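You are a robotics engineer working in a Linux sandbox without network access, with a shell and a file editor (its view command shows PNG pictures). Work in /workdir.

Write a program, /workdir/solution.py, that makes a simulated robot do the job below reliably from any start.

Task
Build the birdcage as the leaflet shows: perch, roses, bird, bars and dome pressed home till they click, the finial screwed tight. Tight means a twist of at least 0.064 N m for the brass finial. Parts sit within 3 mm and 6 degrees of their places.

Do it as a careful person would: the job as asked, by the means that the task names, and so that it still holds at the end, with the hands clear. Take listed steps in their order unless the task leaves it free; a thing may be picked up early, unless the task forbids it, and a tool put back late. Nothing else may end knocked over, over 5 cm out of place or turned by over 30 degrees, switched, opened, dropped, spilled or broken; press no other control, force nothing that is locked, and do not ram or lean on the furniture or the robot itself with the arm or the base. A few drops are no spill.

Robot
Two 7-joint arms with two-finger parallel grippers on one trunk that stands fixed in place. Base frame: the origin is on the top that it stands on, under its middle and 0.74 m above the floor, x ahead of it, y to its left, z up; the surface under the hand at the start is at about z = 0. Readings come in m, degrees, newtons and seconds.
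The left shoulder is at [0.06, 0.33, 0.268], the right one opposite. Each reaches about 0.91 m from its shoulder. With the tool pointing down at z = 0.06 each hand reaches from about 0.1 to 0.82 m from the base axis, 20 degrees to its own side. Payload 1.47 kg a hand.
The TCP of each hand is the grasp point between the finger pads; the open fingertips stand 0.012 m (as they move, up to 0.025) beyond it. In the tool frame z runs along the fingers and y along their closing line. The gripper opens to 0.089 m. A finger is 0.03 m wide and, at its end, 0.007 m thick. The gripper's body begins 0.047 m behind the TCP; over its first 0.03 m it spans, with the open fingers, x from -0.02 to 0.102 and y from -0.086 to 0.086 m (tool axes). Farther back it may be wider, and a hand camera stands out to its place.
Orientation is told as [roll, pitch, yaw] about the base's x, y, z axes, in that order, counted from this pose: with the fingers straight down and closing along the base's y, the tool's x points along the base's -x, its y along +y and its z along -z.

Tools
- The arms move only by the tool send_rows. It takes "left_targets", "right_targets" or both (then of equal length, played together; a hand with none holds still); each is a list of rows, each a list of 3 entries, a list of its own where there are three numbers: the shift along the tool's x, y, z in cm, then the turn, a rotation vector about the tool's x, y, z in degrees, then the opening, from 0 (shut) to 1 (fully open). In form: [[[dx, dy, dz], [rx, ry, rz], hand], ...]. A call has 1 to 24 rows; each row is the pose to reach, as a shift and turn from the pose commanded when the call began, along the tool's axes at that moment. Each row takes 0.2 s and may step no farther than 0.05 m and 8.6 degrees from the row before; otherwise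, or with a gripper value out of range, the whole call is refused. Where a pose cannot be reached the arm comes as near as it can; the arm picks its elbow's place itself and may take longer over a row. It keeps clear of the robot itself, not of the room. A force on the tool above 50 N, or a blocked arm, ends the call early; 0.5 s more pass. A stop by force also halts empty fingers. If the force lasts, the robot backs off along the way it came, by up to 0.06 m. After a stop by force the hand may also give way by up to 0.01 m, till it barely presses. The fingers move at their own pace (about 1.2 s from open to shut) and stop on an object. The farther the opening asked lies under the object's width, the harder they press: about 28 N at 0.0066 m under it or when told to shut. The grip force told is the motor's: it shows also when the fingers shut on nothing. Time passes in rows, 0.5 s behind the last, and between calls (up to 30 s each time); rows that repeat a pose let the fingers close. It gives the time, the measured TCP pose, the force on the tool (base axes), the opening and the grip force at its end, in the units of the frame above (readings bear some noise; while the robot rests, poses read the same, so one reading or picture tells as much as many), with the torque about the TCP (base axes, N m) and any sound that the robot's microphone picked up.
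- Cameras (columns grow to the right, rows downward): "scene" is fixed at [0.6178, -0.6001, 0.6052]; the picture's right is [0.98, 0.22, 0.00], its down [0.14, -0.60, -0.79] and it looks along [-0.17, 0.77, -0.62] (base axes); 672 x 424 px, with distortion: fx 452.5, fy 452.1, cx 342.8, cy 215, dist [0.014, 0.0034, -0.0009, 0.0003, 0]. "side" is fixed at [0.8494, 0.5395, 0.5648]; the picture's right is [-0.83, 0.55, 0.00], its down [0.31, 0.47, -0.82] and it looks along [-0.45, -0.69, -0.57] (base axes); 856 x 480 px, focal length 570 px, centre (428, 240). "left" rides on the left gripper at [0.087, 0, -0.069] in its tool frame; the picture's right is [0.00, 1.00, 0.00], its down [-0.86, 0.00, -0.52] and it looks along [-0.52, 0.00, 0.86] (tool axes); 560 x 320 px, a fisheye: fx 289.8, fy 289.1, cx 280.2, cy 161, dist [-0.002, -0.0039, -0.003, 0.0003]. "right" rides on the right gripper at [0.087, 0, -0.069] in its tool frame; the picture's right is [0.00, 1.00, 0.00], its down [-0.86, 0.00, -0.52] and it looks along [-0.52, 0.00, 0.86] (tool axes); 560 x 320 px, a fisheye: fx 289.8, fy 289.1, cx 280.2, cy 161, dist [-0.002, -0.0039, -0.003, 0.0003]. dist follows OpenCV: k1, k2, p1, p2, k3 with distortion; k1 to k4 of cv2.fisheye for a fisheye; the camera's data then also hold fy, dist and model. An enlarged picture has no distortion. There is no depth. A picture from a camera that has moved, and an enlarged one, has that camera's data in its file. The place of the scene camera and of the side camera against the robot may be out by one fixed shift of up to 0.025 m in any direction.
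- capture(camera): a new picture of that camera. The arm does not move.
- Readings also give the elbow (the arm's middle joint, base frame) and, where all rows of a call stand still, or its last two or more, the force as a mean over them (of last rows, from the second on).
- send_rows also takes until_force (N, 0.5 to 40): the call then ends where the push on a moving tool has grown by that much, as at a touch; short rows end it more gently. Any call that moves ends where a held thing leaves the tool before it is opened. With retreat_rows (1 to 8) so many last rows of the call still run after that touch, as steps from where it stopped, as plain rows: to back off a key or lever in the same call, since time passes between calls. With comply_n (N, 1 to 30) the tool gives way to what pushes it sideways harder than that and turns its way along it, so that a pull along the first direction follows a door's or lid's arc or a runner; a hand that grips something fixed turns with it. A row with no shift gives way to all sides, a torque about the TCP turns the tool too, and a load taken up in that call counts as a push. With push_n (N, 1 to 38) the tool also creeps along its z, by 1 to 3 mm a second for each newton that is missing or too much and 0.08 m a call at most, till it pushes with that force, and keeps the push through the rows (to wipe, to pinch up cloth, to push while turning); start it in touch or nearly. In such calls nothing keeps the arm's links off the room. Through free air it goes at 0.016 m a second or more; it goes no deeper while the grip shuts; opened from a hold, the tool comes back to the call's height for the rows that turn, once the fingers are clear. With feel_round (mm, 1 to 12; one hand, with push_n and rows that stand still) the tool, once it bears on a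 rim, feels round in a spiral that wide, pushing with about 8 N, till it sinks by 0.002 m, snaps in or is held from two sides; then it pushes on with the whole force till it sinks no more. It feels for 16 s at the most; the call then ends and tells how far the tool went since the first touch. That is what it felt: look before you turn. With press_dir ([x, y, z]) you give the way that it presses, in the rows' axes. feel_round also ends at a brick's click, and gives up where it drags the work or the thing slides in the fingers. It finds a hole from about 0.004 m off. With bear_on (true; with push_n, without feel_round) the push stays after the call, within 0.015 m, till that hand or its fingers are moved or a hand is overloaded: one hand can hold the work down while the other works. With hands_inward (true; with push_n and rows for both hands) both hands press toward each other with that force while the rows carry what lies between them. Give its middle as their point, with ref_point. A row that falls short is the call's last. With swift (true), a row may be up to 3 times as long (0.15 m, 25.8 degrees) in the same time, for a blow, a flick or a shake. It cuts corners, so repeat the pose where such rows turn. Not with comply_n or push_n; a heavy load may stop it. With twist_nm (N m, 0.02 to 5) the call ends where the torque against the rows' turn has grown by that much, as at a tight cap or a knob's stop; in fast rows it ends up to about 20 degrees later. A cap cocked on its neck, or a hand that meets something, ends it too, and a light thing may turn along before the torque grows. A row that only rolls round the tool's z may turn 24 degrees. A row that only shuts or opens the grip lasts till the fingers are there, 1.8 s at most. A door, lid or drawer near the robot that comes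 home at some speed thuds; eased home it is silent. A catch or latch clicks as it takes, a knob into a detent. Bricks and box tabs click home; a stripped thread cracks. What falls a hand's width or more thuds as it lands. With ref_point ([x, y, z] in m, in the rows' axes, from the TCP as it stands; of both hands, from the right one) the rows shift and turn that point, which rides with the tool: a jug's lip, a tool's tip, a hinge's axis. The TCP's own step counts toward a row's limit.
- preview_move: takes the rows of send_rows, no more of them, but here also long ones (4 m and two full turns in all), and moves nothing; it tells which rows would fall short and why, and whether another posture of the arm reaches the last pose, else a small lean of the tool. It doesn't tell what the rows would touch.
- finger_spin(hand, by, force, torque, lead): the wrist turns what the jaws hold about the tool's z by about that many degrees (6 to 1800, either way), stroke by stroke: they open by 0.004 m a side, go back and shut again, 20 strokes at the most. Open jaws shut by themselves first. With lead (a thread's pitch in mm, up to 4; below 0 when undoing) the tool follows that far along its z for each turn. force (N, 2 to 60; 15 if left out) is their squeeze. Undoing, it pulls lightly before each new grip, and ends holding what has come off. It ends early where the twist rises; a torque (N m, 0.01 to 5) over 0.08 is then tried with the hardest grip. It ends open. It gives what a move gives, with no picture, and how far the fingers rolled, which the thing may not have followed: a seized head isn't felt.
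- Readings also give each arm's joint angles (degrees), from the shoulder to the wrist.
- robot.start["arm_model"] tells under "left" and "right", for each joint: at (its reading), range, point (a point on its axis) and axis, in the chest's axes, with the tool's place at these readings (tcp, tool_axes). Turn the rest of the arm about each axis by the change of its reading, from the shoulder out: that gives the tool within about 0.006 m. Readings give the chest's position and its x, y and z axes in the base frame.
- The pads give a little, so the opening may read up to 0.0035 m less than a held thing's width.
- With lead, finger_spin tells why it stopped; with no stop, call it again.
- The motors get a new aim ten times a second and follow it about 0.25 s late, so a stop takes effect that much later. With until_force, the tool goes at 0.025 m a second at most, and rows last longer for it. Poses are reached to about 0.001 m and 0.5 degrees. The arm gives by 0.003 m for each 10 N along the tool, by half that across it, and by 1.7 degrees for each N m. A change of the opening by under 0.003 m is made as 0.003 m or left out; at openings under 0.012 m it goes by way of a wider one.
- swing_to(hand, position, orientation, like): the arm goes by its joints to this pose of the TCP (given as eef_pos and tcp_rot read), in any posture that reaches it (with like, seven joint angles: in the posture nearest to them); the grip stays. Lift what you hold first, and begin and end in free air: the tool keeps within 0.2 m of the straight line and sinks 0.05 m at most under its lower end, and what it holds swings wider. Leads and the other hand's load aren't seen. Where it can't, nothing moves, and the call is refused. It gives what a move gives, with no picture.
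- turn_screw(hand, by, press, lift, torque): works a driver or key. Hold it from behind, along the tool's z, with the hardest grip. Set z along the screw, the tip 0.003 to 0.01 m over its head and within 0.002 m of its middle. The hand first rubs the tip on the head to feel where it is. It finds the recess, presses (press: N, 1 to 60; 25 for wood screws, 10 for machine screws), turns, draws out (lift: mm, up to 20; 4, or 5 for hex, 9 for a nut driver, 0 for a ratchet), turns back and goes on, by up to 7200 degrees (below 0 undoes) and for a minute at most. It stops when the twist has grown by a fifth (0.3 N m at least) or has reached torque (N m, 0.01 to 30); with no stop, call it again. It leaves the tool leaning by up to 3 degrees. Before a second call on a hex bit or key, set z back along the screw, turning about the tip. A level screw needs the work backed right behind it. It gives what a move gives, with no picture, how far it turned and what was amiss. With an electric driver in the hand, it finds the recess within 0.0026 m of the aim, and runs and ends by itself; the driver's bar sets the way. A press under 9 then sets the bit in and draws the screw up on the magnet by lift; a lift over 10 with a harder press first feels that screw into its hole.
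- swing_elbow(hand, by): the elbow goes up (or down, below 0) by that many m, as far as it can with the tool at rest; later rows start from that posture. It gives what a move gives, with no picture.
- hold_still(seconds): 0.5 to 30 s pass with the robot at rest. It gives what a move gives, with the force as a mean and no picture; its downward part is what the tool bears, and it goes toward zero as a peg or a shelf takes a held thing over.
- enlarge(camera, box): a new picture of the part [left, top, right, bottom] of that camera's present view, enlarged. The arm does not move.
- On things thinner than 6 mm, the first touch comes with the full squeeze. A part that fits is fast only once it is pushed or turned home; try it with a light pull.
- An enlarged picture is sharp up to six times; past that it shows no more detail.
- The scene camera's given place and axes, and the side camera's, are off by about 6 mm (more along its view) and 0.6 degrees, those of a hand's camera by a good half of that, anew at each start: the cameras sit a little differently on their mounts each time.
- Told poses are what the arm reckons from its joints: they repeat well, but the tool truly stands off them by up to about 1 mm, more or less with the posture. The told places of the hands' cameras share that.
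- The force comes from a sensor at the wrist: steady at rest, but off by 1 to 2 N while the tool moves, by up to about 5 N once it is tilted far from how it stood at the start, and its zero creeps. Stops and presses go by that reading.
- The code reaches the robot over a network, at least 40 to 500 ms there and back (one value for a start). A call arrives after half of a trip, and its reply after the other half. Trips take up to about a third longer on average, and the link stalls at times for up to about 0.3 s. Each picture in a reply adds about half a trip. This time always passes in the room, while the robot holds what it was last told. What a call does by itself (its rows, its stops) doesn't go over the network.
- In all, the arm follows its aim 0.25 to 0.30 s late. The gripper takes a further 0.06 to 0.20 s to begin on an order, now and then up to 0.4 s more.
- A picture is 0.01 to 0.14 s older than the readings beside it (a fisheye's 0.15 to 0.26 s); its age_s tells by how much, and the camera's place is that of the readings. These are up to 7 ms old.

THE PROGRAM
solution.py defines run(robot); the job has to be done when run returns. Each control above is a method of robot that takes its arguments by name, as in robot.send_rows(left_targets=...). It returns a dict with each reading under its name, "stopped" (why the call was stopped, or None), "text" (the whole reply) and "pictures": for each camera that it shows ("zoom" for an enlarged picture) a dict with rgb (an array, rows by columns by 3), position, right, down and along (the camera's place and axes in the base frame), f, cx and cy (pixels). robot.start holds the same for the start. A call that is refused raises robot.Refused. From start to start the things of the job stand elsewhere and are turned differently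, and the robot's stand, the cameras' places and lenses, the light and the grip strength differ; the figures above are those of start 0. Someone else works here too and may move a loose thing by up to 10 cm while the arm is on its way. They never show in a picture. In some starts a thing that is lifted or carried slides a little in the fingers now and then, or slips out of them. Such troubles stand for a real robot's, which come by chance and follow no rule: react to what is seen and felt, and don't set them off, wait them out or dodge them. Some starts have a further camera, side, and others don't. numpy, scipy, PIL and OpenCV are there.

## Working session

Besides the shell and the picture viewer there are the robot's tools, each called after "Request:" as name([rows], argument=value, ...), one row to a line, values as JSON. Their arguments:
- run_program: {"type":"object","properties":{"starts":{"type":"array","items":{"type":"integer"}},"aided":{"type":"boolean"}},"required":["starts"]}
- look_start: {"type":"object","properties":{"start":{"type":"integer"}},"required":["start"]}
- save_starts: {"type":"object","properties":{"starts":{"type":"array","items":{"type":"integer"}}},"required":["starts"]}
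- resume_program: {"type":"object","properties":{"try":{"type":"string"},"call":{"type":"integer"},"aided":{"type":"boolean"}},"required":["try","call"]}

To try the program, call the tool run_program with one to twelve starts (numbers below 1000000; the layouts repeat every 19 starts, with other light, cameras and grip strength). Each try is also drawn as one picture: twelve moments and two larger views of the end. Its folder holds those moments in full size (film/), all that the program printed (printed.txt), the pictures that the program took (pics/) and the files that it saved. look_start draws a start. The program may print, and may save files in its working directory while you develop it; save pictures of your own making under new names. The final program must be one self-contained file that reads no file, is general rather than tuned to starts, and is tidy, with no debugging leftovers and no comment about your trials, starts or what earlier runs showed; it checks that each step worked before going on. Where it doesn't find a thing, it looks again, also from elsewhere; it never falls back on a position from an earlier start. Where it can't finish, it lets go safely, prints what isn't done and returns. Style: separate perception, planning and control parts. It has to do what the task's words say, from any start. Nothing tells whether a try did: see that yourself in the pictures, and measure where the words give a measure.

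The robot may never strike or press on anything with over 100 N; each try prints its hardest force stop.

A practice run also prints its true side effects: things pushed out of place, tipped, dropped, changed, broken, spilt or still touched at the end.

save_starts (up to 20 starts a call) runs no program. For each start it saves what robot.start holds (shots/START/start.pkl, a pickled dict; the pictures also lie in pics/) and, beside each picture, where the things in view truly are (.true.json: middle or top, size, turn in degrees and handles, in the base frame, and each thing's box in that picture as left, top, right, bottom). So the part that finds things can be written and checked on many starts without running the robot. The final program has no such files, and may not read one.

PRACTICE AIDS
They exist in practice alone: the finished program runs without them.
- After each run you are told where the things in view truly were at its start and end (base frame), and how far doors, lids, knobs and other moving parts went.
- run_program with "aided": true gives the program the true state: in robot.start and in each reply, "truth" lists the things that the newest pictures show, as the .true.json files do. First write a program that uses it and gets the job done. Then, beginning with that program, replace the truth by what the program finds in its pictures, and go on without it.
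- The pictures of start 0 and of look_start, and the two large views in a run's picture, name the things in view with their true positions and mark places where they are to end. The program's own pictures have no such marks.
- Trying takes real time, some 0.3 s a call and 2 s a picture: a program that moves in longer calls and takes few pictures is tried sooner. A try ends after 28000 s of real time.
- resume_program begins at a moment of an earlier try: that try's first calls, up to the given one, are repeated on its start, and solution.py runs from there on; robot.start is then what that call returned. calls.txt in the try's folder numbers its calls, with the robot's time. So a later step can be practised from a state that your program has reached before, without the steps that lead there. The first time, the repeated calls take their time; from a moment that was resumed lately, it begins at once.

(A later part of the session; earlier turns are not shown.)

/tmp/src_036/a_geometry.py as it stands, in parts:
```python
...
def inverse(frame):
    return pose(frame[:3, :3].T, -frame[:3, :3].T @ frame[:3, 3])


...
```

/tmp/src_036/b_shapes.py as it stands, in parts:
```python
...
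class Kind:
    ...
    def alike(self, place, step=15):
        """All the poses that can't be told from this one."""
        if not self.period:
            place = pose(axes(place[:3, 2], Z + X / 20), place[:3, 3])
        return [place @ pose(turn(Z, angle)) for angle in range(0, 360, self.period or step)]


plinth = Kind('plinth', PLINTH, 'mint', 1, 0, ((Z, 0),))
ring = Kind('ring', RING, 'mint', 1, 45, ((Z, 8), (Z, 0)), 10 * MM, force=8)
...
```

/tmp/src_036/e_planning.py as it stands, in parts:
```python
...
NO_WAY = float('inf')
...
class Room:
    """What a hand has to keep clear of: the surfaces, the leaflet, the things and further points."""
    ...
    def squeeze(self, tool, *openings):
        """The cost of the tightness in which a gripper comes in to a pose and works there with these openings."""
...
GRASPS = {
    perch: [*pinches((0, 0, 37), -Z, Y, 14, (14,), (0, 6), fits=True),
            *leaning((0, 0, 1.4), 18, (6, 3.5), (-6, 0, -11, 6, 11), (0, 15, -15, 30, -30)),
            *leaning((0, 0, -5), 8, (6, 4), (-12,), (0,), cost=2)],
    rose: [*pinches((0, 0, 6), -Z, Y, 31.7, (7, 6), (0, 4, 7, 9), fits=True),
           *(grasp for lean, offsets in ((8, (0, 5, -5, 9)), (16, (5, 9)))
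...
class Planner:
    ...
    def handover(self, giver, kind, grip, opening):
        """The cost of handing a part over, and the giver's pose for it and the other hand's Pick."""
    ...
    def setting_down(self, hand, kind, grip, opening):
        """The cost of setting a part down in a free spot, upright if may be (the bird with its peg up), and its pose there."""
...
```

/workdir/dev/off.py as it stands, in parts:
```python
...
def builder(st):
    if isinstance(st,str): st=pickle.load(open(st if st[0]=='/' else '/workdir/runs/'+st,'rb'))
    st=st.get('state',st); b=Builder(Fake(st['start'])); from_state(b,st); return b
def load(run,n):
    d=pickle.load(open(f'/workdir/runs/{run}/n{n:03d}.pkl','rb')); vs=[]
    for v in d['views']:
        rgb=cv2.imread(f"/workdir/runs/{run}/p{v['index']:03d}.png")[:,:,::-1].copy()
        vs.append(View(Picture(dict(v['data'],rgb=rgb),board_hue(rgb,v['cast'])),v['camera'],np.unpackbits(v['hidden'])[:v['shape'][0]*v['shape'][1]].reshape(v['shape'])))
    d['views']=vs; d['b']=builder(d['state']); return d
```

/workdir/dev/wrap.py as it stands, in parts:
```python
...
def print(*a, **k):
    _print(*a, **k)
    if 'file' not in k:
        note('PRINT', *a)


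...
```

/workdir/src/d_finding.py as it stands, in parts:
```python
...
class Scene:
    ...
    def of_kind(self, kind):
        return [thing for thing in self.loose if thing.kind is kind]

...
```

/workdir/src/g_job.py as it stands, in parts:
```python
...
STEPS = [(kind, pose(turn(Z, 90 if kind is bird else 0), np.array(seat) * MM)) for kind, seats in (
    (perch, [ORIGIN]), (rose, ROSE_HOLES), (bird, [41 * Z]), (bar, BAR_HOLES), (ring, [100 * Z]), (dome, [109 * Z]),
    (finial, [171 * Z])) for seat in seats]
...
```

```bash
cd /workdir && cat dev/off.py && cat dev/t25.py && ls runs/042_start152/state_* | tail -12
```

```text
"""offline: rebuild a Builder from a state or note dump"""
exec(open("/workdir/dev/lib.py").read())
STOP_AT=99; RESUME=None; _p=print
exec(open('/workdir/dev/wrap.py').read()); print=_p
class Fake:
    Refused=Exception
    def __init__(s,start): s.start=start
def builder(st):
    if isinstance(st,str): st=pickle.load(open(st if st[0]=='/' else '/workdir/runs/'+st,'rb'))
    st=st.get('state',st); b=Builder(Fake(st['start'])); from_state(b,st); return b
def load(run,n):
    d=pickle.load(open(f'/workdir/runs/{run}/n{n:03d}.pkl','rb')); vs=[]
    for v in d['views']:
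        rgb=cv2.imread(f"/workdir/runs/{run}/p{v['index']:03d}.png")[:,:,::-1].copy()
        vs.append(View(Picture(dict(v['data'],rgb=rgb),board_hue(rgb,v['cast'])),v['camera'],np.unpackbits(v['hidden'])[:v['shape'][0]*v['shape'][1]].reshape(v['shape'])))
    d['views']=vs; d['b']=builder(d['state']); return d
exec(open("/workdir/dev/off.py").read())
b=builder(sys.argv[1]); kind,seat=STEPS[len(b.scene.built)]; print(kind.name)
seq=b.plan.sequel(kind,b.scene.plinth.place@seat)
for t in b.scene.of_kind(kind):
    t0=time.time(); c,p=b.plan.picking(t,seq); print(t.middle.round(4),t.place[:3,2].round(2),c,p and (p.hand.name,p.grasp.rough or GRASPS[kind].index(p.grasp),p.grasp.width,p.grasp.fits,p.tool[:3,2].round(2),p.tool[:3,0].round(2),p.opening,Room(b.scene,[t]).gripper_gap(p.tool,p.opening)),time.time()-t0)
runs/042_start152/state_0904.pkl
runs/042_start152/state_0919.pkl
runs/042_start152/state_0951.pkl
runs/042_start152/state_0988.pkl
runs/042_start152/state_1021.pkl
runs/042_start152/state_1093.pkl
runs/042_start152/state_1165.pkl
runs/042_start152/state_1198.pkl
runs/042_start152/state_1270.pkl
runs/042_start152/state_1319.pkl
runs/042_start152/state_1352.pkl
runs/042_start152/state_1398.pkl
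```

```bash
cd /workdir && W=150 ./B 042_start152 700 812; echo ------147; W=150 ./B 042_start147 100 330; echo -----155;  W=150 ./B 042_start155 | grep -n -B6 -A6 PRINT | cut -c1-150 | head -120
```

```text
701 sight 0.9621536 [-0.0876 0.0037 -0.4536 0.0069 0.0015 0.0406] [055]
703 peck [0. 0. 0.] 6.356 [0.2 0.2 0. ] [ 0.06 -0.24 3.64]
725 inspect ring True 0.4717 [ 0.4752 -0.205 0.0239] [-0.0009 -0.0003 1. ] [056]
725 pick right 1 True [ 0.5109 -0.1691 0.0455] [ 0.0009 0.0003 -1. ] 0.0318
729 inspect ring True 0.4717 [ 0.4757 -0.2057 0.0236] [0.0026 0.0037 1. ] [057]
733 grasp 0 0.0187 27.5 [-0.2 0. -0.5]
736 gauge ring 0.14023992 [ -4.74 -0.09 -3.68 -0.33 -0.19 -12.34] [0. 0. 0. 0. 0. 0.] [058]
736 PRINT The ring is not to be made out in the fingers.
737 swing_to stopped (right hand): the held thing left the tool; the commanded pose is now the measured one []
737 PRINT The ring slipped out of the fingers.
771 survey [059]
775 inspect ring True 0.4638 [ 0.4841 -0.2019 0.0238] [0.0005 0.0011 1. ] [060]
775 pick right 0 True [ 0.5222 -0.2352 0.0454] [-0.0005 -0.0011 -1. ] 0.0318
779 inspect ring True 0.4638 [ 0.4854 -0.2009 0.0234] [-0.0016 0.0005 1. ] [061]
783 grasp 0 0.0187 27.9 [-0.1 0.1 -0.4]
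786 gauge ring 0.78450316 [ 0.2838 -0.7903 0.4853 0.3315 -0.4466 -0.6066] [0. 0. 0. 0. 0. 0.] [062]
794 sight 0.76289964 [ 0.18 -0.16 -1.06 -0. 0.08 -0.04] [063]
796 peck [0. 0. 0.] 6.503 [-0.2 0. 0.2] [-0.46 -0.33 3.49]
806 pressed False [-0.6947 -0.5151 0.6967]
------147
101 gauge perch 0.7317113 [-0.3651 -0.2101 0.1486 0.3916 0.3361 -0.1714] [ 0.0254 -0.0368 0.0178 0.0002 0.0001 0.0001] [007]
108 sight 0.98234063 [ 0.0703 -0.0372 0.1626 -0.0745 -0.0759 0.025 ] [008]
110 peck [0. 0. 0.] 6.453 [0. 0.2 0. ] [ 0.24 -0.43 3.55]
129 inspect rose True 0.7878 [0.559 0.1294 0.027 ] [0. 0. 1.] [009]
132 inspect rose True 0.7878 [0.5616 0.1308 0.022 ] [0. 0. 1.] [010]
132 pick left 0 True [0.5616 0.1308 0.0436] [ 0. 0. -1.] 0.0437
136 inspect rose True 0.7878 [0.5614 0.1307 0.022 ] [0. 0. 1.] [011]
140 grasp 0.027 0.0315 15.9 [0.1 0.4 0.1]
154 gauge rose 0.9707614 [-0.4516 -0.2994 0.1921 -0.3745 0.4845 -0.0509] [-0. -0.0003 0.0206 0. -0. -0. ] [012]
162 sight 0.96542853 [-0.1466 -0.0347 -0.2493 0.1878 0.0779 0.0655] [013]
164 peck [0. 0. 0.] 6.567 [-0.1 0.1 -0.1] [ 0.45 -0.32 2.43]
175 pressed False [ 0.28 -0.02 1.53]
187 tamped True [0.0261 0.2463 0.5395]
192 inspect rose True 0.828 [0.5627 0.1947 0.027 ] [0. 0. 1.] [014]
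195 inspect rose True 0.828 [0.5649 0.196 0.022 ] [0. 0. 1.] [015]
195 pick left 2 True [0.5689 0.196 0.0436] [ 0. 0. -1.] 0.0437
199 inspect rose True 0.828 [0.5647 0.1957 0.0227] [0. 0. 1.] [016]
203 grasp 0.027 0.0303 12.3 [0. 0. 0.1]
205 grasp 0.02576 0.0297 12.3 [0.1 0. 0.1]
207 grasp 0.02452 0.0297 17.1 [ 0.1 -0.1 0.1]
221 gauge rose 0.8405928 [-5.55 0.35 1.45 -2. 29.11 0.48] [ 0.02 -0.0003 0.0043 0. 0.0001 0. ] [017]
221 PRINT There is no room to fit the rose.
259 survey [018]
264 inspect rose True 0.7103 [0.5242 0.2903 0.0205] [-0.3957 0.5157 0.76 ] [019]
267 inspect rose True 0.7103 [0.5228 0.2894 0.0216] [-0.2487 0.6005 0.76 ] [020]
267 pick left 4 True [0.52 0.2977 0.0425] [ 0.2487 -0.6005 -0.76 ] 0.0437
271 inspect rose True 0.7103 [0.5231 0.2895 0.0215] [-0.2487 0.6005 0.76 ] [021]
275 grasp 0.027 0.0309 13.4 [-0.7 -0.1 -0.3]
278 refused swing_to was refused: it found no way there; nothing moved
292 gauge rose 0.962461 [-0.56 -0.7 1.47 -1.9 -4.08 -0.39] [-0.0015 0.0004 0.0143 -0. -0. -0. ] [022]
300 sight 0.97828716 [-0.5875 0.0446 -0.3169 0.0258 0.0841 -0.0545] [023]
302 peck [0. 0. 0.] 6.54 [-0.3 -0.2 -0.2] [0.46 0.07 2.46]
313 pressed False [0.15 0.11 1.76]
324 tamped True [ 0.1256 -0.7099 0.5625]
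330 inspect bird True 0.4003 [ 0.532 -0.0496 0.0231] [ 0.824 0.4991 -0.2681] [024]
330 pick right 12 False [ 0.5139 -0.0639 0.0477] [-0.2323 -0.1339 -0.9634] 0.0118
-----155
23-182 inspect rose True 0.7532 [0.2973 0.1701 0.0231] [0. 0. 1.] [015]
24-182 pick right 26 True [0.301 0.1711 0.0465] [ 0.2662 0.0713 -0.9613] 0.0437
25-187 inspect rose True 0.7532 [0.2975 0.1702 0.0228] [0. 0. 1.] [016]
26-191 grasp 0.027 0.0303 6.1 [-0.3 -0.7 0.3]
27-193 grasp 0.02429 0.03 11.9 [-0.5 -1. -0.2]
28-195 grasp 0.02295 0.03 16.5 [-0.3 -1. -0.1]
29:204 PRINT The rose slipped out of the fingers.
30-237 survey [017]
31-241 inspect rose True 0.7411 [0.5304 0.0941 0.023 ] [-0.3741 0.3741 -0.8486] [018]
32-244 inspect rose True 0.7411 [0.5315 0.0937 0.023 ] [-0.3221 0.4198 -0.8486] [019]
33-244 pick right 34 False [0.5409 0.0815 0.0476] [-0.3221 0.4198 -0.8486] 0.0158
34-248 inspect rose True 0.7411 [0.5321 0.0941 0.023 ] [-0.4582 0.2646 -0.8486] [020]
35-248 pick left True False [0.5322 0.0934 0.0373] [-0. -0. -1.] 0.041
--
55-302 refused swing_to was refused: it found no way there; nothing moved
56-303 refused swing_to was refused: it found no way there; nothing moved
57-304 refused swing_to was refused: it found no way there; nothing moved
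58-305 refused swing_to was refused: it found no way there; nothing moved
59-306 refused swing_to was refused: it found no way there; nothing moved
60-307 refused swing_to was refused: it found no way there; nothing moved
61:307 PRINT The left hand has no way to its aim.
62-307 way out left [-44.78 0. 4.48]
63-341 survey [025]
64-347 handover 0.7155 [-0.6146 0.0753 0.0986 0. 0. 0. ] [026]
65-351 grasp 0.027 0.0307 8.3 [-1.6 -0.9 1. ]
66-353 grasp 0.02481 0.0307 13.4 [-0.6 -0.8 0.9]
67-358 refused swing_to was refused: it found no way there; nothing moved
--
121-710 peck [0. 0. 0.] 6.601 [-0.1 0.2 0.3] [0.05 0.37 3.4 ]
122-730 inspect bar True 0.7177 [0.3455 0.2597 0.0749] [-0.0019 0.0002 1. ] [054]
123-730 pick left 0 True [0.3454 0.2597 0.1358] [ 0.0019 -0.0002 -1. ] 0.024
124-734 inspect bar True 0.7177 [0.3451 0.2599 0.0753] [-0.004 -0.0001 1. ] [055]
125-738 grasp 0 0.0118 28 [ 0. -0.2 0.4]
126-749 swing_to stopped (left hand): the held thing left the tool; the commanded pose is now the measured one []
127:749 PRINT The bar slipped out of the fingers.
128-782 survey [056]
129-786 inspect bar True 0.6308 [ 0.3439 -0.2149 0.0754] [ 0.0143 -0.0009 0.9999] [057]
130-786 pick right 1 True [ 0.3448 -0.215 0.1363] [-0.0143 0.0009 -0.9999] 0.024
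131-790 inspect bar True 0.6308 [ 0.3445 -0.2152 0.0752] [0.0147 0.0005 0.9999] [058]
132-794 grasp 0 0.0118 27.3 [ 0.6 -0.2 0.6]
133-806 gauge bar 0.7059504 [ 0.85 -0.1 -1.17 0.08 0.87 0.45] [-0.0658 0.0126 0.0275 -0.0001 -0.0003 0. ] [059]
--
162-995 inspect dome True 0.5322 [0.4607 0.2046 0.0516] [-0.0115 0.0014 0.9999] [075]
163-999 grasp 0 0.0218 27.6 [-0.3 0. 0.1]
164-1002 gauge dome 0.71293545 [-0.26 -0.02 1.15 -0.02 -0.36 -0.07] [0. 0. 0. 0. 0. 0.] [076]
165-1009 sight 0.8637761 [ 0.4822 -0.6714 0.855 0.0188 0.0308 0.6645] [077]
166-1011 peck [0. 0. 0.] 4.801 [-0.4 0.6 4. ] [ 0.26 -0.58 2.2 ]
167-1013 gauge dome 0.6569997 [ 0.1 -0.06 0.66 0.15 0.38 -4.18] [0. 0. 0. 0. 0. 0.] [078]
168:1014 PRINT The dome has turned in the fingers.
169-1016 gauge dome 0.6878552 [-0.0301 -0.1066 -0.0443 0.026 -0.0555 0.0308] [0. 0. 0. 0. 0. 0.] [079]
170-1022 sight 0.8458371 [-0.3401 -0.3059 0.1169 -0.0302 -0.013 -0.4052] [080]
171-1024 peck [0. 0. 0.] 5.238 [-0.1 0.2 2.2] [0.28 0.34 1.76]
172-1026 gauge dome 0.65725917 [ 0.39 0.39 -1.34 -0.12 -0.42 -6.78] [0. 0. 0. 0. 0. 0.] [081]
173:1027 PRINT The dome has turned in the fingers.
174-1059 survey [082]
175-1061 gauge dome 0.64195246 [-0.282 0.0307 0.0515 -0.1148 -0.1443 -0.0419] [0. 0. 0. 0. 0. 0.] [083]
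176-1068 sight 0.9390518 [ 0.47 -1.32 -0.09 -0.02 -0.02 0.21] [084]
177-1070 peck [0. 0. 0.] 3.84 [-0.6 0.4 4.4] [-0.01 0.05 3.16]
178-1072 gauge dome 0.66835815 [-0.0612 -0.0597 -0.1483 0.1361 -0.2589 -0.2811] [0. 0. 0. 0. 0. 0.] [085]
179-1092 inspect finial False 0.2174 [0.4725 0.4551 0.012 ] [-0.6133 0.7898 0.0045] [086]
180:1092 PRINT The finial is not where it was seen.
181-1123 survey [087]
182-1128 inspect finial True 0.6214 [0.5134 0.3538 0.0137] [-0.0004 -0.0007 1. ] [088]
183-1128 pick left 1 True [0.5134 0.3538 0.0291] [ 0.0004 0.0007 -1. ] 0.036
184-1132 inspect finial True 0.6214 [0.5134 0.3537 0.0137] [-0. -0.001 1. ] [089]
185-1132 pick left 1 True [0.5134 0.3537 0.0291] [ 0. 0.001 -1. ] 0.036
186-1136 inspect finial True 0.6214 [0.5134 0.3538 0.0137] [-0.0001 0.0002 1. ] [090]
--
194-1209 grasp 0 0.0241 27.5 [1.1 0.1 0. ]
195-1220 grasp 0 0.0233 28 [ 0.9 -0.1 0. ]
196-1231 grasp 0 0.0241 27.7 [0.6 0.7 0.5]
197-1242 grasp 0 0.0233 27.8 [ 0.8 -0.3 -0.3]
198-1246 send_rows stopped in row 16 (left hand): the torque grew by the amount asked; the commanded pose is now the measured one []
199-1252 grasp 0 0.0241 28.1 [-0.3 0. 0.2]
200:1269 PRINT The birdcage is built.
201:1269 PRINT built 15 time 2326 cpu 325 MB 412
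```

```bash
cd /workdir && cat > dev/t60.py <<'E'
exec(open("/workdir/dev/off.py").read())
b=builder(sys.argv[1]); kind,seat=STEPS[len(b.scene.built)]; print(kind.name)
goal=b.scene.plinth.place@seat
t=b.scene.of_kind(kind)[0]; room=Room(b.scene,[t])
print(t.middle,t.place[:3,2])
for i,g in enumerate(GRASPS[kind]):
    best=None
    for place in kind.alike(t.place):
        tool=place@g.tool
        if tool[2,2]<-0.3:
            sq=room.squeeze(tool,g.width,g.width+0.008)
            if sq<NO_WAY and (best is None or tool[2,2]<best[0]): best=(tool[2,2],sq)
    if best and i%2==0:
        grip=inverse(g.tool); h=b.hands[1]
        ho=b.plan.handover(h,kind,grip,g.width)[0]; c,p=b.plan.setting_down(h,kind,grip,g.width)
        print(i,g.tool[:3,2].round(2),g.tool[:3,3].round(4),np.round(best,2),'handover',round(ho,1),'setdown',round(c,1),None if p is None else p[:3,2].round(2))
E
time python3 dev/t60.py 042_start152/state_1093.pkl; W=150 ./B 042_start155 236 420 | grep -v refused; W=150 ./B 042_start156 | grep -B8 -A8 PRINT | cut -c1-150 | head -90
```

```text
finial
[ 0.52  -0.28   0.023] [1. 0. 0.]
10 [-0.5   0.    0.87] [ 0.0174  0.     -0.0066] [-0.5  0. ] handover inf setdown 23.0 [1. 0. 0.]
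16 [-0.71  0.    0.71] [ 0.0204  0.     -0.0016] [-0.71  0.  ] handover inf setdown 20.6 [-0.5  -0.87  0.  ]
22 [-0.87  0.    0.5 ] [0.0221 0.     0.004 ] [-0.87  0.  ] handover inf setdown 19.5 [1. 0. 0.]
26 [-0.97  0.    0.26] [0.0202 0.     0.0021] [-0.97  0.  ] handover inf setdown 18.6 [1. 0. 0.]
28 [-0.97  0.    0.26] [0.0223 0.     0.0098] [-0.97  0.  ] handover inf setdown 18.6 [1. 0. 0.]
30 [-0.97  0.    0.26] [ 0.0181  0.     -0.0056] [-0.97  0.  ] handover inf setdown 18.6 [1. 0. 0.]
32 [-1.  0.  0.] [0.0209 0.     0.0075] [-1.  0.] handover inf setdown 18.3 [1. 0. 0.]
34 [-1.  0.  0.] [0.0209 0.     0.0155] [-1.  0.] handover inf setdown 18.2 [1. 0. 0.]
36 [-1.  0.  0.] [ 0.0209  0.     -0.0005] [-1.  0.] handover inf setdown 18.3 [1. 0. 0.]
38 [-0.97  0.   -0.26] [0.0202 0.     0.0129] [-0.97  0.  ] handover inf setdown 18.7 [-1.  0.  0.]
40 [-0.97  0.   -0.26] [0.0181 0.     0.0206] [-0.97  0.  ] handover inf setdown 18.7 [-1.  0.  0.]
42 [-0.97  0.   -0.26] [0.0223 0.     0.0052] [-0.97  0.  ] handover inf setdown 18.7 [-1.  0.  0.]
48 [-0.87  0.   -0.5 ] [0.0221 0.     0.011 ] [-0.87  0.  ] handover inf setdown 19.5 [-1.  0.  0.]
54 [-0.71  0.   -0.71] [0.0204 0.     0.0166] [-0.71  0.  ] handover inf setdown 20.6 [0.87 0.5  0.  ]
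237 survey [017]
241 inspect rose True 0.7411 [0.5304 0.0941 0.023 ] [-0.3741 0.3741 -0.8486] [018]
244 inspect rose True 0.7411 [0.5315 0.0937 0.023 ] [-0.3221 0.4198 -0.8486] [019]
244 pick right 34 False [0.5409 0.0815 0.0476] [-0.3221 0.4198 -0.8486] 0.0158
248 inspect rose True 0.7411 [0.5321 0.0941 0.023 ] [-0.4582 0.2646 -0.8486] [020]
248 pick left True False [0.5322 0.0934 0.0373] [-0. -0. -1.] 0.041
253 inspect rose True 0.7411 [0.5324 0.0933 0.023 ] [-0.4582 0.2646 -0.8486] [021]
257 grasp 0.031 0.0311 0.9 [ 0.6 0.2 -0.2]
258 grasp 0.02705 0.0307 8 [0.4 0.2 0. ]
260 grasp 0.02479 0.0307 12.4 [ 0.3 0.3 -0.1]
262 grasp 0.02357 0.0307 16.3 [0.5 0.3 0. ]
273 inspect rose True 0.8611 [0.5308 0.281 0.023 ] [ 0.5291 0. -0.8486] [022]
276 inspect rose True 0.8611 [0.5319 0.2812 0.023 ] [ 0.5111 -0.1369 -0.8486] [023]
276 pick left 35 False [0.517 0.2852 0.0476] [ 0.5111 -0.1369 -0.8486] 0.0158
280 inspect rose True 0.8611 [0.532 0.2817 0.023 ] [ 0.5111 -0.1369 -0.8486] [024]
284 grasp 0 0.0041 25.4 [0.1 0.5 0.6]
307 PRINT The left hand has no way to its aim.
307 way out left [-44.78 0. 4.48]
341 survey [025]
347 handover 0.7155 [-0.6146 0.0753 0.0986 0. 0. 0. ] [026]
351 grasp 0.027 0.0307 8.3 [-1.6 -0.9 1. ]
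353 grasp 0.02481 0.0307 13.4 [-0.6 -0.8 0.9]
384 gauge rose 0.95908326 [ 0.2084 -0.1996 0.4586 -0.0163 0.9192 -0.0527] [-0.0008 0. 0.0224 -0. -0. -0. ] [027]
392 sight 0.9874082 [-0.94 1.36 -0.16 -0.05 0.07 3.06] [028]
394 peck [0. 0. 0.] 6.957 [-0.3 -0.1 -0.2] [ 0.03 -0.34 2.04]
407 inspect bird True 0.2765 [0.2922 0.0519 0.0235] [ 0.9345 0.0071 -0.3558] [029]
407 pick left 13 False [0.2717 0.0459 0.05 ] [-0.3516 0.1729 -0.92 ] 0.0158
411 inspect bird True 0.2765 [0.2928 0.0518 0.0234] [ 0.9377 0.0104 -0.3472] [030]
415 grasp 0 0.0037 25.5 [ 0.4 0.1 -0.5]
387 peck [-0.3 0.5196 0. ] -1.404 [-0.4 -0.5 0.7] [ 0.05 0.76 11.4 ]
390 peck [ 0.3 -0.5196 0. ] -1.404 [-0.5 -0.6 0.6] [ 1.26 -0.95 11.41]
393 peck [1.3 0. 0. ] -1.204 [-0.1 0.1 0.8] [ 1.65 -0.45 11.21]
396 peck [-1.3 0. 0. ] -1.204 [-0.3 0. 0.5] [-0.44 -0.65 11.21]
399 peck [0.65 1.13 0. ] -0.804 [ 0.1 -0.1 1.1] [ 1.06 0.45 10.81]
402 peck [-0.65 -1.13 0. ] -0.904 [-0.6 0.1 0.7] [-0.55 -1.65 10.91]
405 peck [-0.65 1.13 0. ] -0.704 [-0.7 -0.1 0.3] [-0.85 0.76 10.7 ]
408 peck [ 0.65 -1.13 0. ] -0.504 [ 0.2 -0.8 0.5] [ 1.46 -2.15 10.51]
410 PRINT The bar did not find its seat.
422 gauge bar 0.7221701 [-12.18 0.81 -0. -0.58 -7.52 0.19] [-0.0194 0.0117 0.0212 -0.0001 -0.0001 0. ] [031]
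430 sight 0.9825527 [ 0.1402 -0.2 -0.3218 0.0286 0.0576 -0.1158] [032]
432 peck [0. 0. 0.] 6.155 [ 0.1 -0.3 0.2] [-0.07 -0.24 3.84]
452 inspect bar True 0.7233 [ 0.3452 -0.1695 0.0748] [-0.0023 -0.002 1. ] [033]
452 pick right 1 True [ 0.345 -0.1696 0.1357] [ 0.0023 0.002 -1. ] 0.024
456 inspect bar True 0.7233 [ 0.3445 -0.1704 0.0745] [-0.0026 -0.0014 1. ] [034]
460 grasp 0 0.0115 27.9 [-0.2 0.2 -0.1]
469 swing_to stopped (right hand): the held thing left the tool; the commanded pose is now the measured one []
469 PRINT The bar slipped out of the fingers.
502 survey [035]
506 inspect bar True 0.7307 [ 0.3449 -0.2146 0.0751] [-0.0033 -0.0003 1. ] [036]
506 pick right 1 True [ 0.3447 -0.2147 0.136 ] [ 0.0033 0.0003 -1. ] 0.024
510 inspect bar True 0.7307 [ 0.3447 -0.215 0.0756] [-0.0054 0.0004 1. ] [037]
514 grasp 0 0.012 28 [-0.2 -0.1 0.1]
527 gauge bar 0.735381 [-0.15 0.02 -1.28 -0.03 -0.17 -0.1 ] [ 0.0216 0.0338 0.0144 -0.0001 0.0001 0. ] [038]
535 sight 0.98265266 [0.4749 0.4526 0.2173 0.1373 0.0283 0.2358] [039]
537 peck [0. 0. 0.] 6.313 [0.4 0. 0.1] [-0.15 -0.21 3.69]
--
716 inspect bar True 0.7031 [0.3451 0.2149 0.0748] [ 0.0011 -0.0017 1. ] [052]
716 pick left 0 True [0.3452 0.2148 0.1358] [-0.0011 0.0017 -1. ] 0.024
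720 inspect bar True 0.7031 [0.3439 0.2158 0.0751] [ 0.0012 -0.0017 1. ] [053]
724 grasp 0 0.012 27.9 [0.2 0.4 0.2]
737 gauge bar 0.73780876 [ 1.17 -0.01 -1.36 0.01 0.06 -0.01] [-0.0081 0.0093 0.0178 -0. -0. -0. ] [054]
744 sight 0.9829025 [-0.393 -0.3693 -0.4079 0.0033 0.0321 0.2295] [055]
746 peck [0. 0. 0.] 6.27 [ 0.3 0.3 -0.2] [ 0.08 -0.79 3.73]
767 inspect bar True 0.7359 [ 0.4366 -0.0413 0.0166] [-0.7197 -0.6943 0.0077] [056]
767 PRINT There is no room to take the bar.
772 inspect bar True 0.7502 [ 0.4367 -0.0409 0.0166] [-0.7194 -0.6944 0.0129] [057]
775 inspect bar True 0.7502 [ 0.4368 -0.0409 0.0167] [-0.721 -0.693 0.0057] [058]
775 PRINT There is no room to take the bar.
807 survey [059]
811 inspect bar True 0.7586 [ 0.4369 -0.0409 0.0166] [-0.7202 -0.6937 0.0108] [060]
814 inspect bar True 0.7586 [ 0.4367 -0.0412 0.0168] [-0.7216 -0.6923 0.0026] [061]
814 pick left 73 False [ 0.4739 -0.0068 0.0424] [-0.4351 -0.3782 -0.8171] 0.018
819 inspect bar True 0.7586 [ 0.437 -0.0411 0.0165] [-0.7199 -0.694 0.0093] [062]
823 grasp 0 0.0096 27.5 [-0.1 0.3 -0.3]
831 handover 0.77835375 [ 0.59 -0.06 -0.88 0.39 1.67 0.74] [063]
835 grasp 0 0.012 28.4 [ 0.1 -0.8 -0.2]
--
1018 grasp 0 0.024 27.8 [ 0.4 0. -0.1]
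1029 grasp 0 0.0232 28.3 [0.3 0.5 0.6]
1040 grasp 0 0.024 28 [0.9 0. 0.2]
1051 grasp 0 0.0232 27.8 [ 1. -0.3 0. ]
1062 grasp 0 0.024 28.1 [0.9 0. 0. ]
1073 grasp 0 0.0232 27.9 [ 0.6 -0.4 0. ]
1077 send_rows stopped in row 14 (left hand): the torque grew by the amount asked; the commanded pose is now the measured one []
1083 grasp 0 0.0237 28.3 [-0.6 0.1 0. ]
1095 PRINT The birdcage is built.
1095 PRINT built 15 time 2031 cpu 180 MB 408
real	0m13.125s
user	0m12.956s
sys	0m0.129s
```

```bash
cd /workdir && for r in 116 117 120 122 131 115; do echo == $r; ./L 035_start$r | grep -a 'PRINT\|on purpose\|survey' | tail -14 | cut -c1-130 | head -6; done; cat dev/e3.py; cat dev/t34.py
```

```text
== 116
1182 2010.1 371 survey [083]
1182 2010.1 371 step 12 surveyed
1182 2010.1 371 PRINT No ring is to be seen.
1214 2047.4 377 survey [084]
1214 2047.4 377 step 12 surveyed
1214 2047.4 377 PRINT No ring is to be seen.
== 117
1118 1777.2 182 survey [075]
1118 1777.2 182 step 12 surveyed
1118 1777.2 182 PRINT No ring is to be seen.
1150 1811.0 188 survey [076]
1150 1811.0 188 step 12 surveyed
1150 1811.0 188 PRINT No ring is to be seen.
== 120
1012 1438.4 139 survey [068]
1012 1438.4 139 step 12 surveyed
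1012 1438.4 139 PRINT No ring is to be seen.
1044 1464.9 144 survey [069]
1044 1464.9 144 step 12 surveyed
1044 1464.9 144 PRINT No ring is to be seen.
== 122
 980 1478.2 137 survey [067]
 980 1478.2 137 step 12 surveyed
 980 1478.2 137 PRINT No ring is to be seen.
1012 1511.0 143 survey [068]
1012 1511.0 143 step 12 surveyed
1012 1511.0 143 PRINT No ring is to be seen.
== 131
1191 2194.7 169 survey [082]
1191 2194.7 169 step 12 surveyed
1191 2194.7 169 PRINT No ring is to be seen.
1223 2236.1 174 survey [083]
1223 2236.1 174 step 12 surveyed
1223 2236.1 174 PRINT No ring is to be seen.
== 115
1472 2097.3 192 survey [105]
1472 2097.3 192 step 13 surveyed
1522 2170.6 196 PRINT The dome did not go home.
1561 2213.2 203 survey [110]
1561 2213.2 203 step 13 surveyed
1611 2281.8 206 PRINT The dome did not go home.
# random drops for testing the recovery
DROP = dict(perch=0.25, rose=0.25, bird=0.25, bar=0.15, ring=0.8, dome=0.8, finial=0.8)
def experiment(b):
    rng = np.random.default_rng(int(abs(_D['start']['left_eef_pos'][0]) * 1e6 + abs(_D['start']['right_eef_pos'][1]) * 1e7) + _D['calls'])
    plan, swing = {}, Hand.swing
    def dropping(hand, tool, joints):
        if not hand.load or np.abs(twist_to(hand.aim, tool)).max() < 1e-6:
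            return swing(hand, tool, joints)
        step, name = len(b.scene.built), hand.load.kind.name
        if step not in plan:
            plan[step] = int(rng.integers(0, 2 if name in ('ring', 'dome') else 5)) if rng.random() < DROP[name] else -1
        plan[step] -= 1
        if plan[step] != -1:
            return swing(hand, tool, joints)
        way = tool[:3, 3] - hand.aim[:3, 3]
        share = rng.uniform(0.3, 1)
        room = b.plan.room_for(hand)
        if np.linalg.norm(way) > 0.05 and all(b.plan.gap_at(hand, shifted(hand.aim, way * s), room) > 0.01 for s in np.linspace(0, share, 12)):
            count = int(np.linalg.norm(way) * share / 0.02) + 1
            rows = [[(100 * (way * share * (i + 1) / count) @ hand.aim[:3, :3]).tolist(), [0, 0, 0],
                     float((hand.asked if i < count - 2 else hand.opening + 0.012) / FULL_OPENING)] for i in range(count)]
            hand.link.call('send_rows', **{f'{hand.name}_targets': rows})
            hand.aim = hand.pose
        else:
            swing(hand, tool, joints)
        note('DROP', name, carry(hand.pose, hand.load.middle), hand.pose[:3, 2])
        hand.leave(6 * MM, 0)
        raise Loss(f'the {name} was dropped on purpose')
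    Hand.swing = dropping
    b.build()
"""t34.py RUN:n .. : replay a survey's read_things and list the loose parts"""
exec(open("/workdir/dev/off.py").read())
import re
for a in sys.argv[1:]:
    run,n,*kinds=a.split(':'); d=load(run,int(n)); b=d['b']; s=b.scene
    placed=[t.kind for t in s.built+[h.load for h in b.hands if h.load]]
    s.read_fixtures(load(run,int(re.search(r'survey \[(\d+)\]',open(f'/workdir/runs/{run}/log.txt').read()).group(1)))['views']); t0=time.time()
    s.read_things(d['views'],{k:k.count-placed.count(k) for k,_ in STEPS},Thing(*STEPS[len(s.built)]))
    print(a,'stands',len(s.of_kind(stand)),np.round(s.leaflet[0],3),np.round(s.leaflet[1:],3),round(time.time()-t0))
    for t in s.loose:
        if t.kind.name in kinds or not kinds and t.kind is not stand: print('   ',t.kind.name,f'{t.score:.2f}',(t.middle/MM).round(1),t.place[:3,2].round(2))
```

```bash
cd /workdir && python3 - <<'E'
import cv2,glob,numpy as np
ims=[]
for r in (116,117,120,122,131,115):
    f=sorted(glob.glob(f'runs/035_start{r}/film/*.png'))[-1]; im=cv2.imread(f); print(f,im.shape)
    ims.append(im)
h=min(i.shape[0] for i in ims)
out=[]
for im in ims:
    H,W=im.shape[:2]
    out.append(cv2.resize(im[int(H*.2):int(H*.75),int(W*.25):int(W*.6)],(460,460),interpolation=cv2.INTER_CUBIC))
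cv2.imwrite('v/a.png',np.vstack([np.hstack(out[:3]),np.hstack(out[3:])]))
E
```

```text
runs/035_start116/film/11_2127s.png (400, 640, 3)
runs/035_start117/film/11_1884s.png (400, 640, 3)
runs/035_start120/film/11_1528s.png (400, 640, 3)
runs/035_start122/film/11_1580s.png (400, 640, 3)
runs/035_start131/film/11_2333s.png (400, 640, 3)
runs/035_start115/film/11_2529s.png (400, 640, 3)
```

View /workdir/v/a.png

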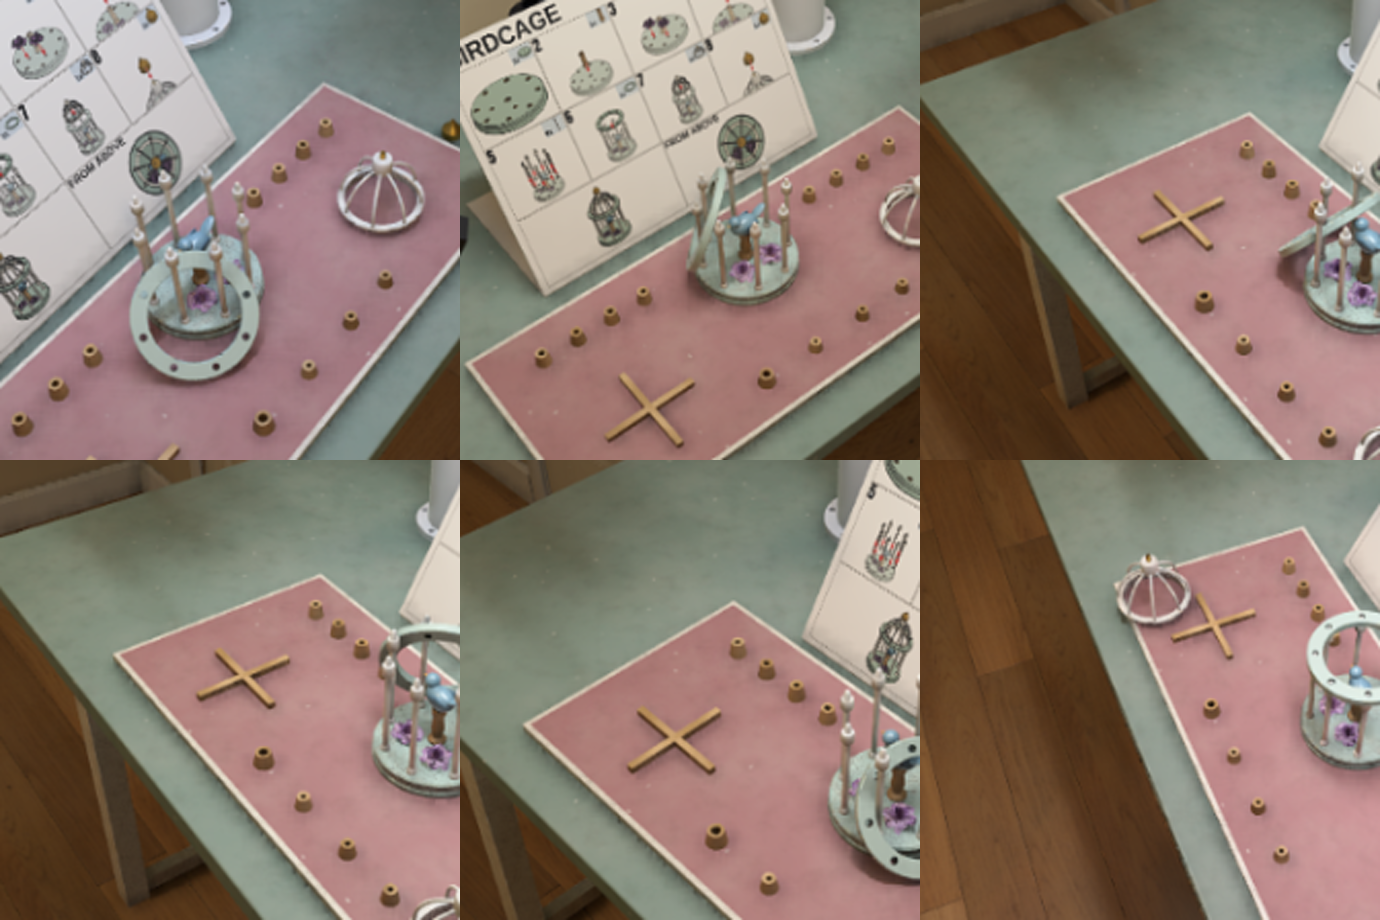

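```bash
cd /workdir && W=140 ./B 035_start115 1050 1620 | cut -c1-140 | head -70; ./L 035_start115 | grep -a DROP
```

```text
1076 pressed False [-0.28 0.8 -3.69]
1077 PRINT The dome did not go home.
1116 survey [085]
1120 inspect dome True 0.6095 [ 0.4807 -0.2097 0.0585] [-0.0014 0.0042 1. ] [086]
1120 pick right 0 True [ 0.4806 -0.2095 0.1025] [ 0.0014 -0.0042 -1. ] 0.034
1124 inspect dome True 0.6095 [ 0.4807 -0.2097 0.0584] [-0.0046 0.0047 1. ] [087]
1128 grasp 0 0.0219 28.2 [0.1 0.6 0.8]
1131 gauge dome 0.724912 [ 0.9959 0.0852 -0.0397 -0.1917 0.9165 0.0046] [0. 0. 0. 0. 0. 0.] [088]
1138 sight 0.79677624 [ 0.6391 0.4461 -0.1512 0.0318 -0.0167 -0.1771] [089]
1140 peck [0. 0. 0.] 6.005 [ 0. -0.2 1. ] [0.5308 0.3106 0.996 ]
1164 pressed False [ 0.11 -0.04 -1.1 ]
1165 PRINT The dome did not go home.
1204 survey [090]
1208 inspect dome True 0.4981 [ 0.5303 -0.2798 0.051 ] [0.0039 0.0044 1. ] [091]
1208 pick right 0 True [ 0.5304 -0.2796 0.095 ] [-0.0039 -0.0044 -1. ] 0.034
1212 inspect dome True 0.4981 [ 0.5303 -0.2798 0.0513] [0.0043 0.0006 1. ] [092]
1216 grasp 0 0.0219 28.1 [ 0.5 -0.1 0.9]
1219 gauge dome 0.75823754 [-0.27 -0.41 1.58 0.29 -0.2 0.11] [0. 0. 0. 0. 0. 0.] [093]
1226 sight 0.8229471 [ 0.76 2.45 -0.08 0.02 -0.01 -3.01] [094]
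1228 peck [0. 0. 0.] 6.392 [-0.2 -0.2 0. ] [ 0.3319 -0.4273 0.608 ]
1254 pressed False [-0.14 -0.73 -2.59]
1255 PRINT The dome did not go home.
1294 survey [095]
1298 inspect dome True 0.4359 [ 0.5306 -0.2797 0.0515] [-0.0074 0.0016 1. ] [096]
1298 pick right 0 True [ 0.5303 -0.2797 0.0955] [ 0.0074 -0.0016 -1. ] 0.034
1302 inspect dome True 0.4359 [ 0.5308 -0.28 0.0508] [-0.0051 0.0012 1. ] [097]
1306 grasp 0 0.0213 27.9 [-0.7 -0.1 0.3]
1309 gauge dome 0.7350335 [ 0.1439 -0.4027 0.6837 0.537 0.3146 0.0921] [0. 0. 0. 0. 0. 0.] [098]
1316 sight 0.8028721 [ 0.0495 -0.7527 -0.1101 0.006 -0.0131 0.0706] [099]
1318 peck [0. 0. 0.] 6.053 [0.3 0.1 0.7] [0.1235 0.273 0.9463]
1343 pressed False [-0.05 -0.33 -1.85]
1344 PRINT The dome did not go home.
1383 survey [100]
1387 inspect dome True 0.4757 [ 0.5301 -0.2803 0.0511] [0.005 0.0035 1. ] [101]
1387 pick right 0 True [ 0.5303 -0.2801 0.0951] [-0.005 -0.0035 -1. ] 0.034
1391 inspect dome True 0.4757 [ 0.5304 -0.2804 0.051 ] [0.0021 0.0052 1. ] [102]
1395 grasp 0 0.0213 27.9 [-0.2 0. 0.8]
1398 gauge dome 0.74035853 [-0.37 -0.16 1.25 0.08 -0.29 0.05] [0. 0. 0. 0. 0. 0.] [103]
1405 sight 0.84540343 [ 0.2344 0.1593 -0.2093 -0.0089 -0.0367 0.1536] [104]
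1407 peck [0. 0. 0.] 6.655 [0.2 0.1 0.1] [-0.0966 0.5643 0.3458]
1432 pressed False [-0.38 -0.57 -2.25]
1433 PRINT The dome did not go home.
1472 survey [105]
1476 inspect dome True 0.4777 [ 0.5296 -0.2806 0.0508] [0.0042 0.0051 1. ] [106]
1476 pick right 0 True [ 0.5298 -0.2804 0.0948] [-0.0042 -0.0051 -1. ] 0.034
1480 inspect dome True 0.4777 [ 0.5297 -0.2806 0.0512] [0.0016 0.0062 1. ] [107]
1484 grasp 0 0.0213 28.1 [-0.2 0.2 0.9]
1487 gauge dome 0.75920194 [-0.37 -0.02 1.29 -0.04 -0.45 0. ] [0. 0. 0. 0. 0. 0.] [108]
1494 sight 0.7891566 [ 0.0512 1.0069 0.177 -0.0272 -0.0467 -0.0302] [109]
1496 peck [0. 0. 0.] 6.373 [-0.2 -0.5 -0.1] [ 0.3253 -0.2983 0.627 ]
1521 pressed False [-0.18 -0.65 -2.77]
1522 PRINT The dome did not go home.
1561 survey [110]
1565 inspect dome True 0.4314 [ 0.531 -0.2794 0.0514] [-0.0099 0.0015 0.9999] [111]
1565 pick right 0 True [ 0.5306 -0.2794 0.0954] [ 0.0099 -0.0015 -0.9999] 0.034
1569 inspect dome True 0.4314 [ 0.5309 -0.2792 0.0512] [-0.011 -0.0029 0.9999] [112]
1573 grasp 0 0.0219 27.8 [-0.2 -0.4 1. ]
1576 gauge dome 0.7419906 [ 0.2175 -0.1549 0.7194 0.2801 -0.2359 -0.0404] [0. 0. 0. 0. 0. 0.] [113]
1583 sight 0.8096985 [-0.16 -1.65 -0.16 0.04 -0.01 -0.15] [114]
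1585 peck [0. 0. 0.] 5.889 [0.1 0.3 0.8] [0.44 0.36 1.11]
1610 pressed False [ 0.04 -0.08 -1.59]
1611 PRINT The dome did not go home.
 270 397.1 58 DROP rose [0.4006 0.0213 0.1084] [ 0.0626 0.0582 -0.9963]
 952 1447.8 133 DROP ring [ 0.4006 -0.0456 0.2515] [ 0.0018 0.0035 -1. ]
```

```bash
cd /workdir && W=140 ./B 035_start115 930 1080 | cut -c1-140; python3 - <<'E'
import sys
sys.argv=['x']
exec(open("/workdir/dev/off.py").read())
import re
def raw(run,n):
    d=pickle.load(open(f'/workdir/runs/{run}/n{n:03d}.pkl','rb'))
    return [cv2.resize(cv2.imread(f"/workdir/runs/{run}/p{v['index']:03d}.png"),(460,460),interpolation=cv2.INTER_AREA) for v in d['views']]
log=open('/workdir/runs/035_start115/log.txt').read()
a=raw('035_start115',89); b=raw('042_start152',71); 
c=raw('042_start152',57); 
n=[int(x) for x in re.findall(r'inspect ring.*\[(\d\d\d)\]',log)]; print(n)
d=raw('035_start115',n[-1])
cv2.imwrite('/workdir/v/a.png',np.vstack([np.hstack(a+d[-1:]),np.hstack(b+c[-1:])]))
E
```

```text
939 inspect ring True 0.4788 [ 0.4764 -0.2045 0.0236] [-0.001 -0.0028 1. ] [073]
939 pick right 1 True [ 0.4769 -0.154 0.0452] [ 0.001 0.0028 -1. ] 0.0318
943 inspect ring True 0.4788 [ 0.4765 -0.2046 0.0233] [ 0.0014 -0.0029 1. ] [074]
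946 reach touched 0.05857 [ 0.2 -0.2 1.1]
948 grasp 0 0.0189 28.1 [ 0.1 -0.1 0.1]
951 gauge ring 0.7215953 [ 0.14 0.64 1.63 -0.09 -0.22 0.41] [0. 0. 0. 0. 0. 0.] [075]
952 DROP ring [ 0.4006 -0.0456 0.2515] [ 0.0018 0.0035 -1. ]
986 survey [076]
990 inspect ring True 0.5055 [ 0.4711 -0.1107 0.0242] [-0.1386 -0.0067 0.9903] [077]
990 pick right 0 True [ 0.4794 -0.1601 0.0468] [ 0.1386 0.0067 -0.9903] 0.0318
994 inspect ring True 0.5055 [ 0.473 -0.1104 0.0237] [-0.1346 -0.0117 0.9908] [078]
998 grasp 0 0.0189 27.9 [ 0.1 -0.9 1.9]
1001 gauge ring 0.7282197 [ 1.33 -0.81 0.18 -0.07 -0.25 0.8 ] [0. 0. 0. 0. 0. 0.] [079]
1009 sight 0.789411 [ 1.49 0.68 -1.04 0.08 -0.08 0.02] [080]
1011 peck [0. 0. 0.] 6.863 [0. 0.3 0.2] [ 0.28 -0.07 3.04]
1021 pressed False [ 0.3112 -0.3138 0.3372]
1028 inspect dome True 0.597 [0.444 0.162 0.0529] [-0.0023 -0.0005 1. ] [081]
1028 pick left 0 True [0.4439 0.162 0.0969] [ 0.0023 0.0005 -1. ] 0.034
1032 inspect dome True 0.597 [0.4442 0.1619 0.0516] [0.0056 0.0035 1. ] [082]
1036 grasp 0 0.0219 28 [ 0.4 0.8 -0.8]
1039 gauge dome 0.7374595 [-0.3 0.12 1.46 -0.03 -0.06 -0.17] [0. 0. 0. 0. 0. 0.] [083]
1047 sight 0.92156935 [-1.67 0.21 0.79 -0.02 0.03 -0.77] [084]
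1049 peck [0. 0. 0.] 5.995 [-0.1 0. 0.6] [0.049 0.4803 1.0047]
1076 pressed False [-0.28 0.8 -3.69]
1077 PRINT The dome did not go home.
[73, 74, 77, 78]
```

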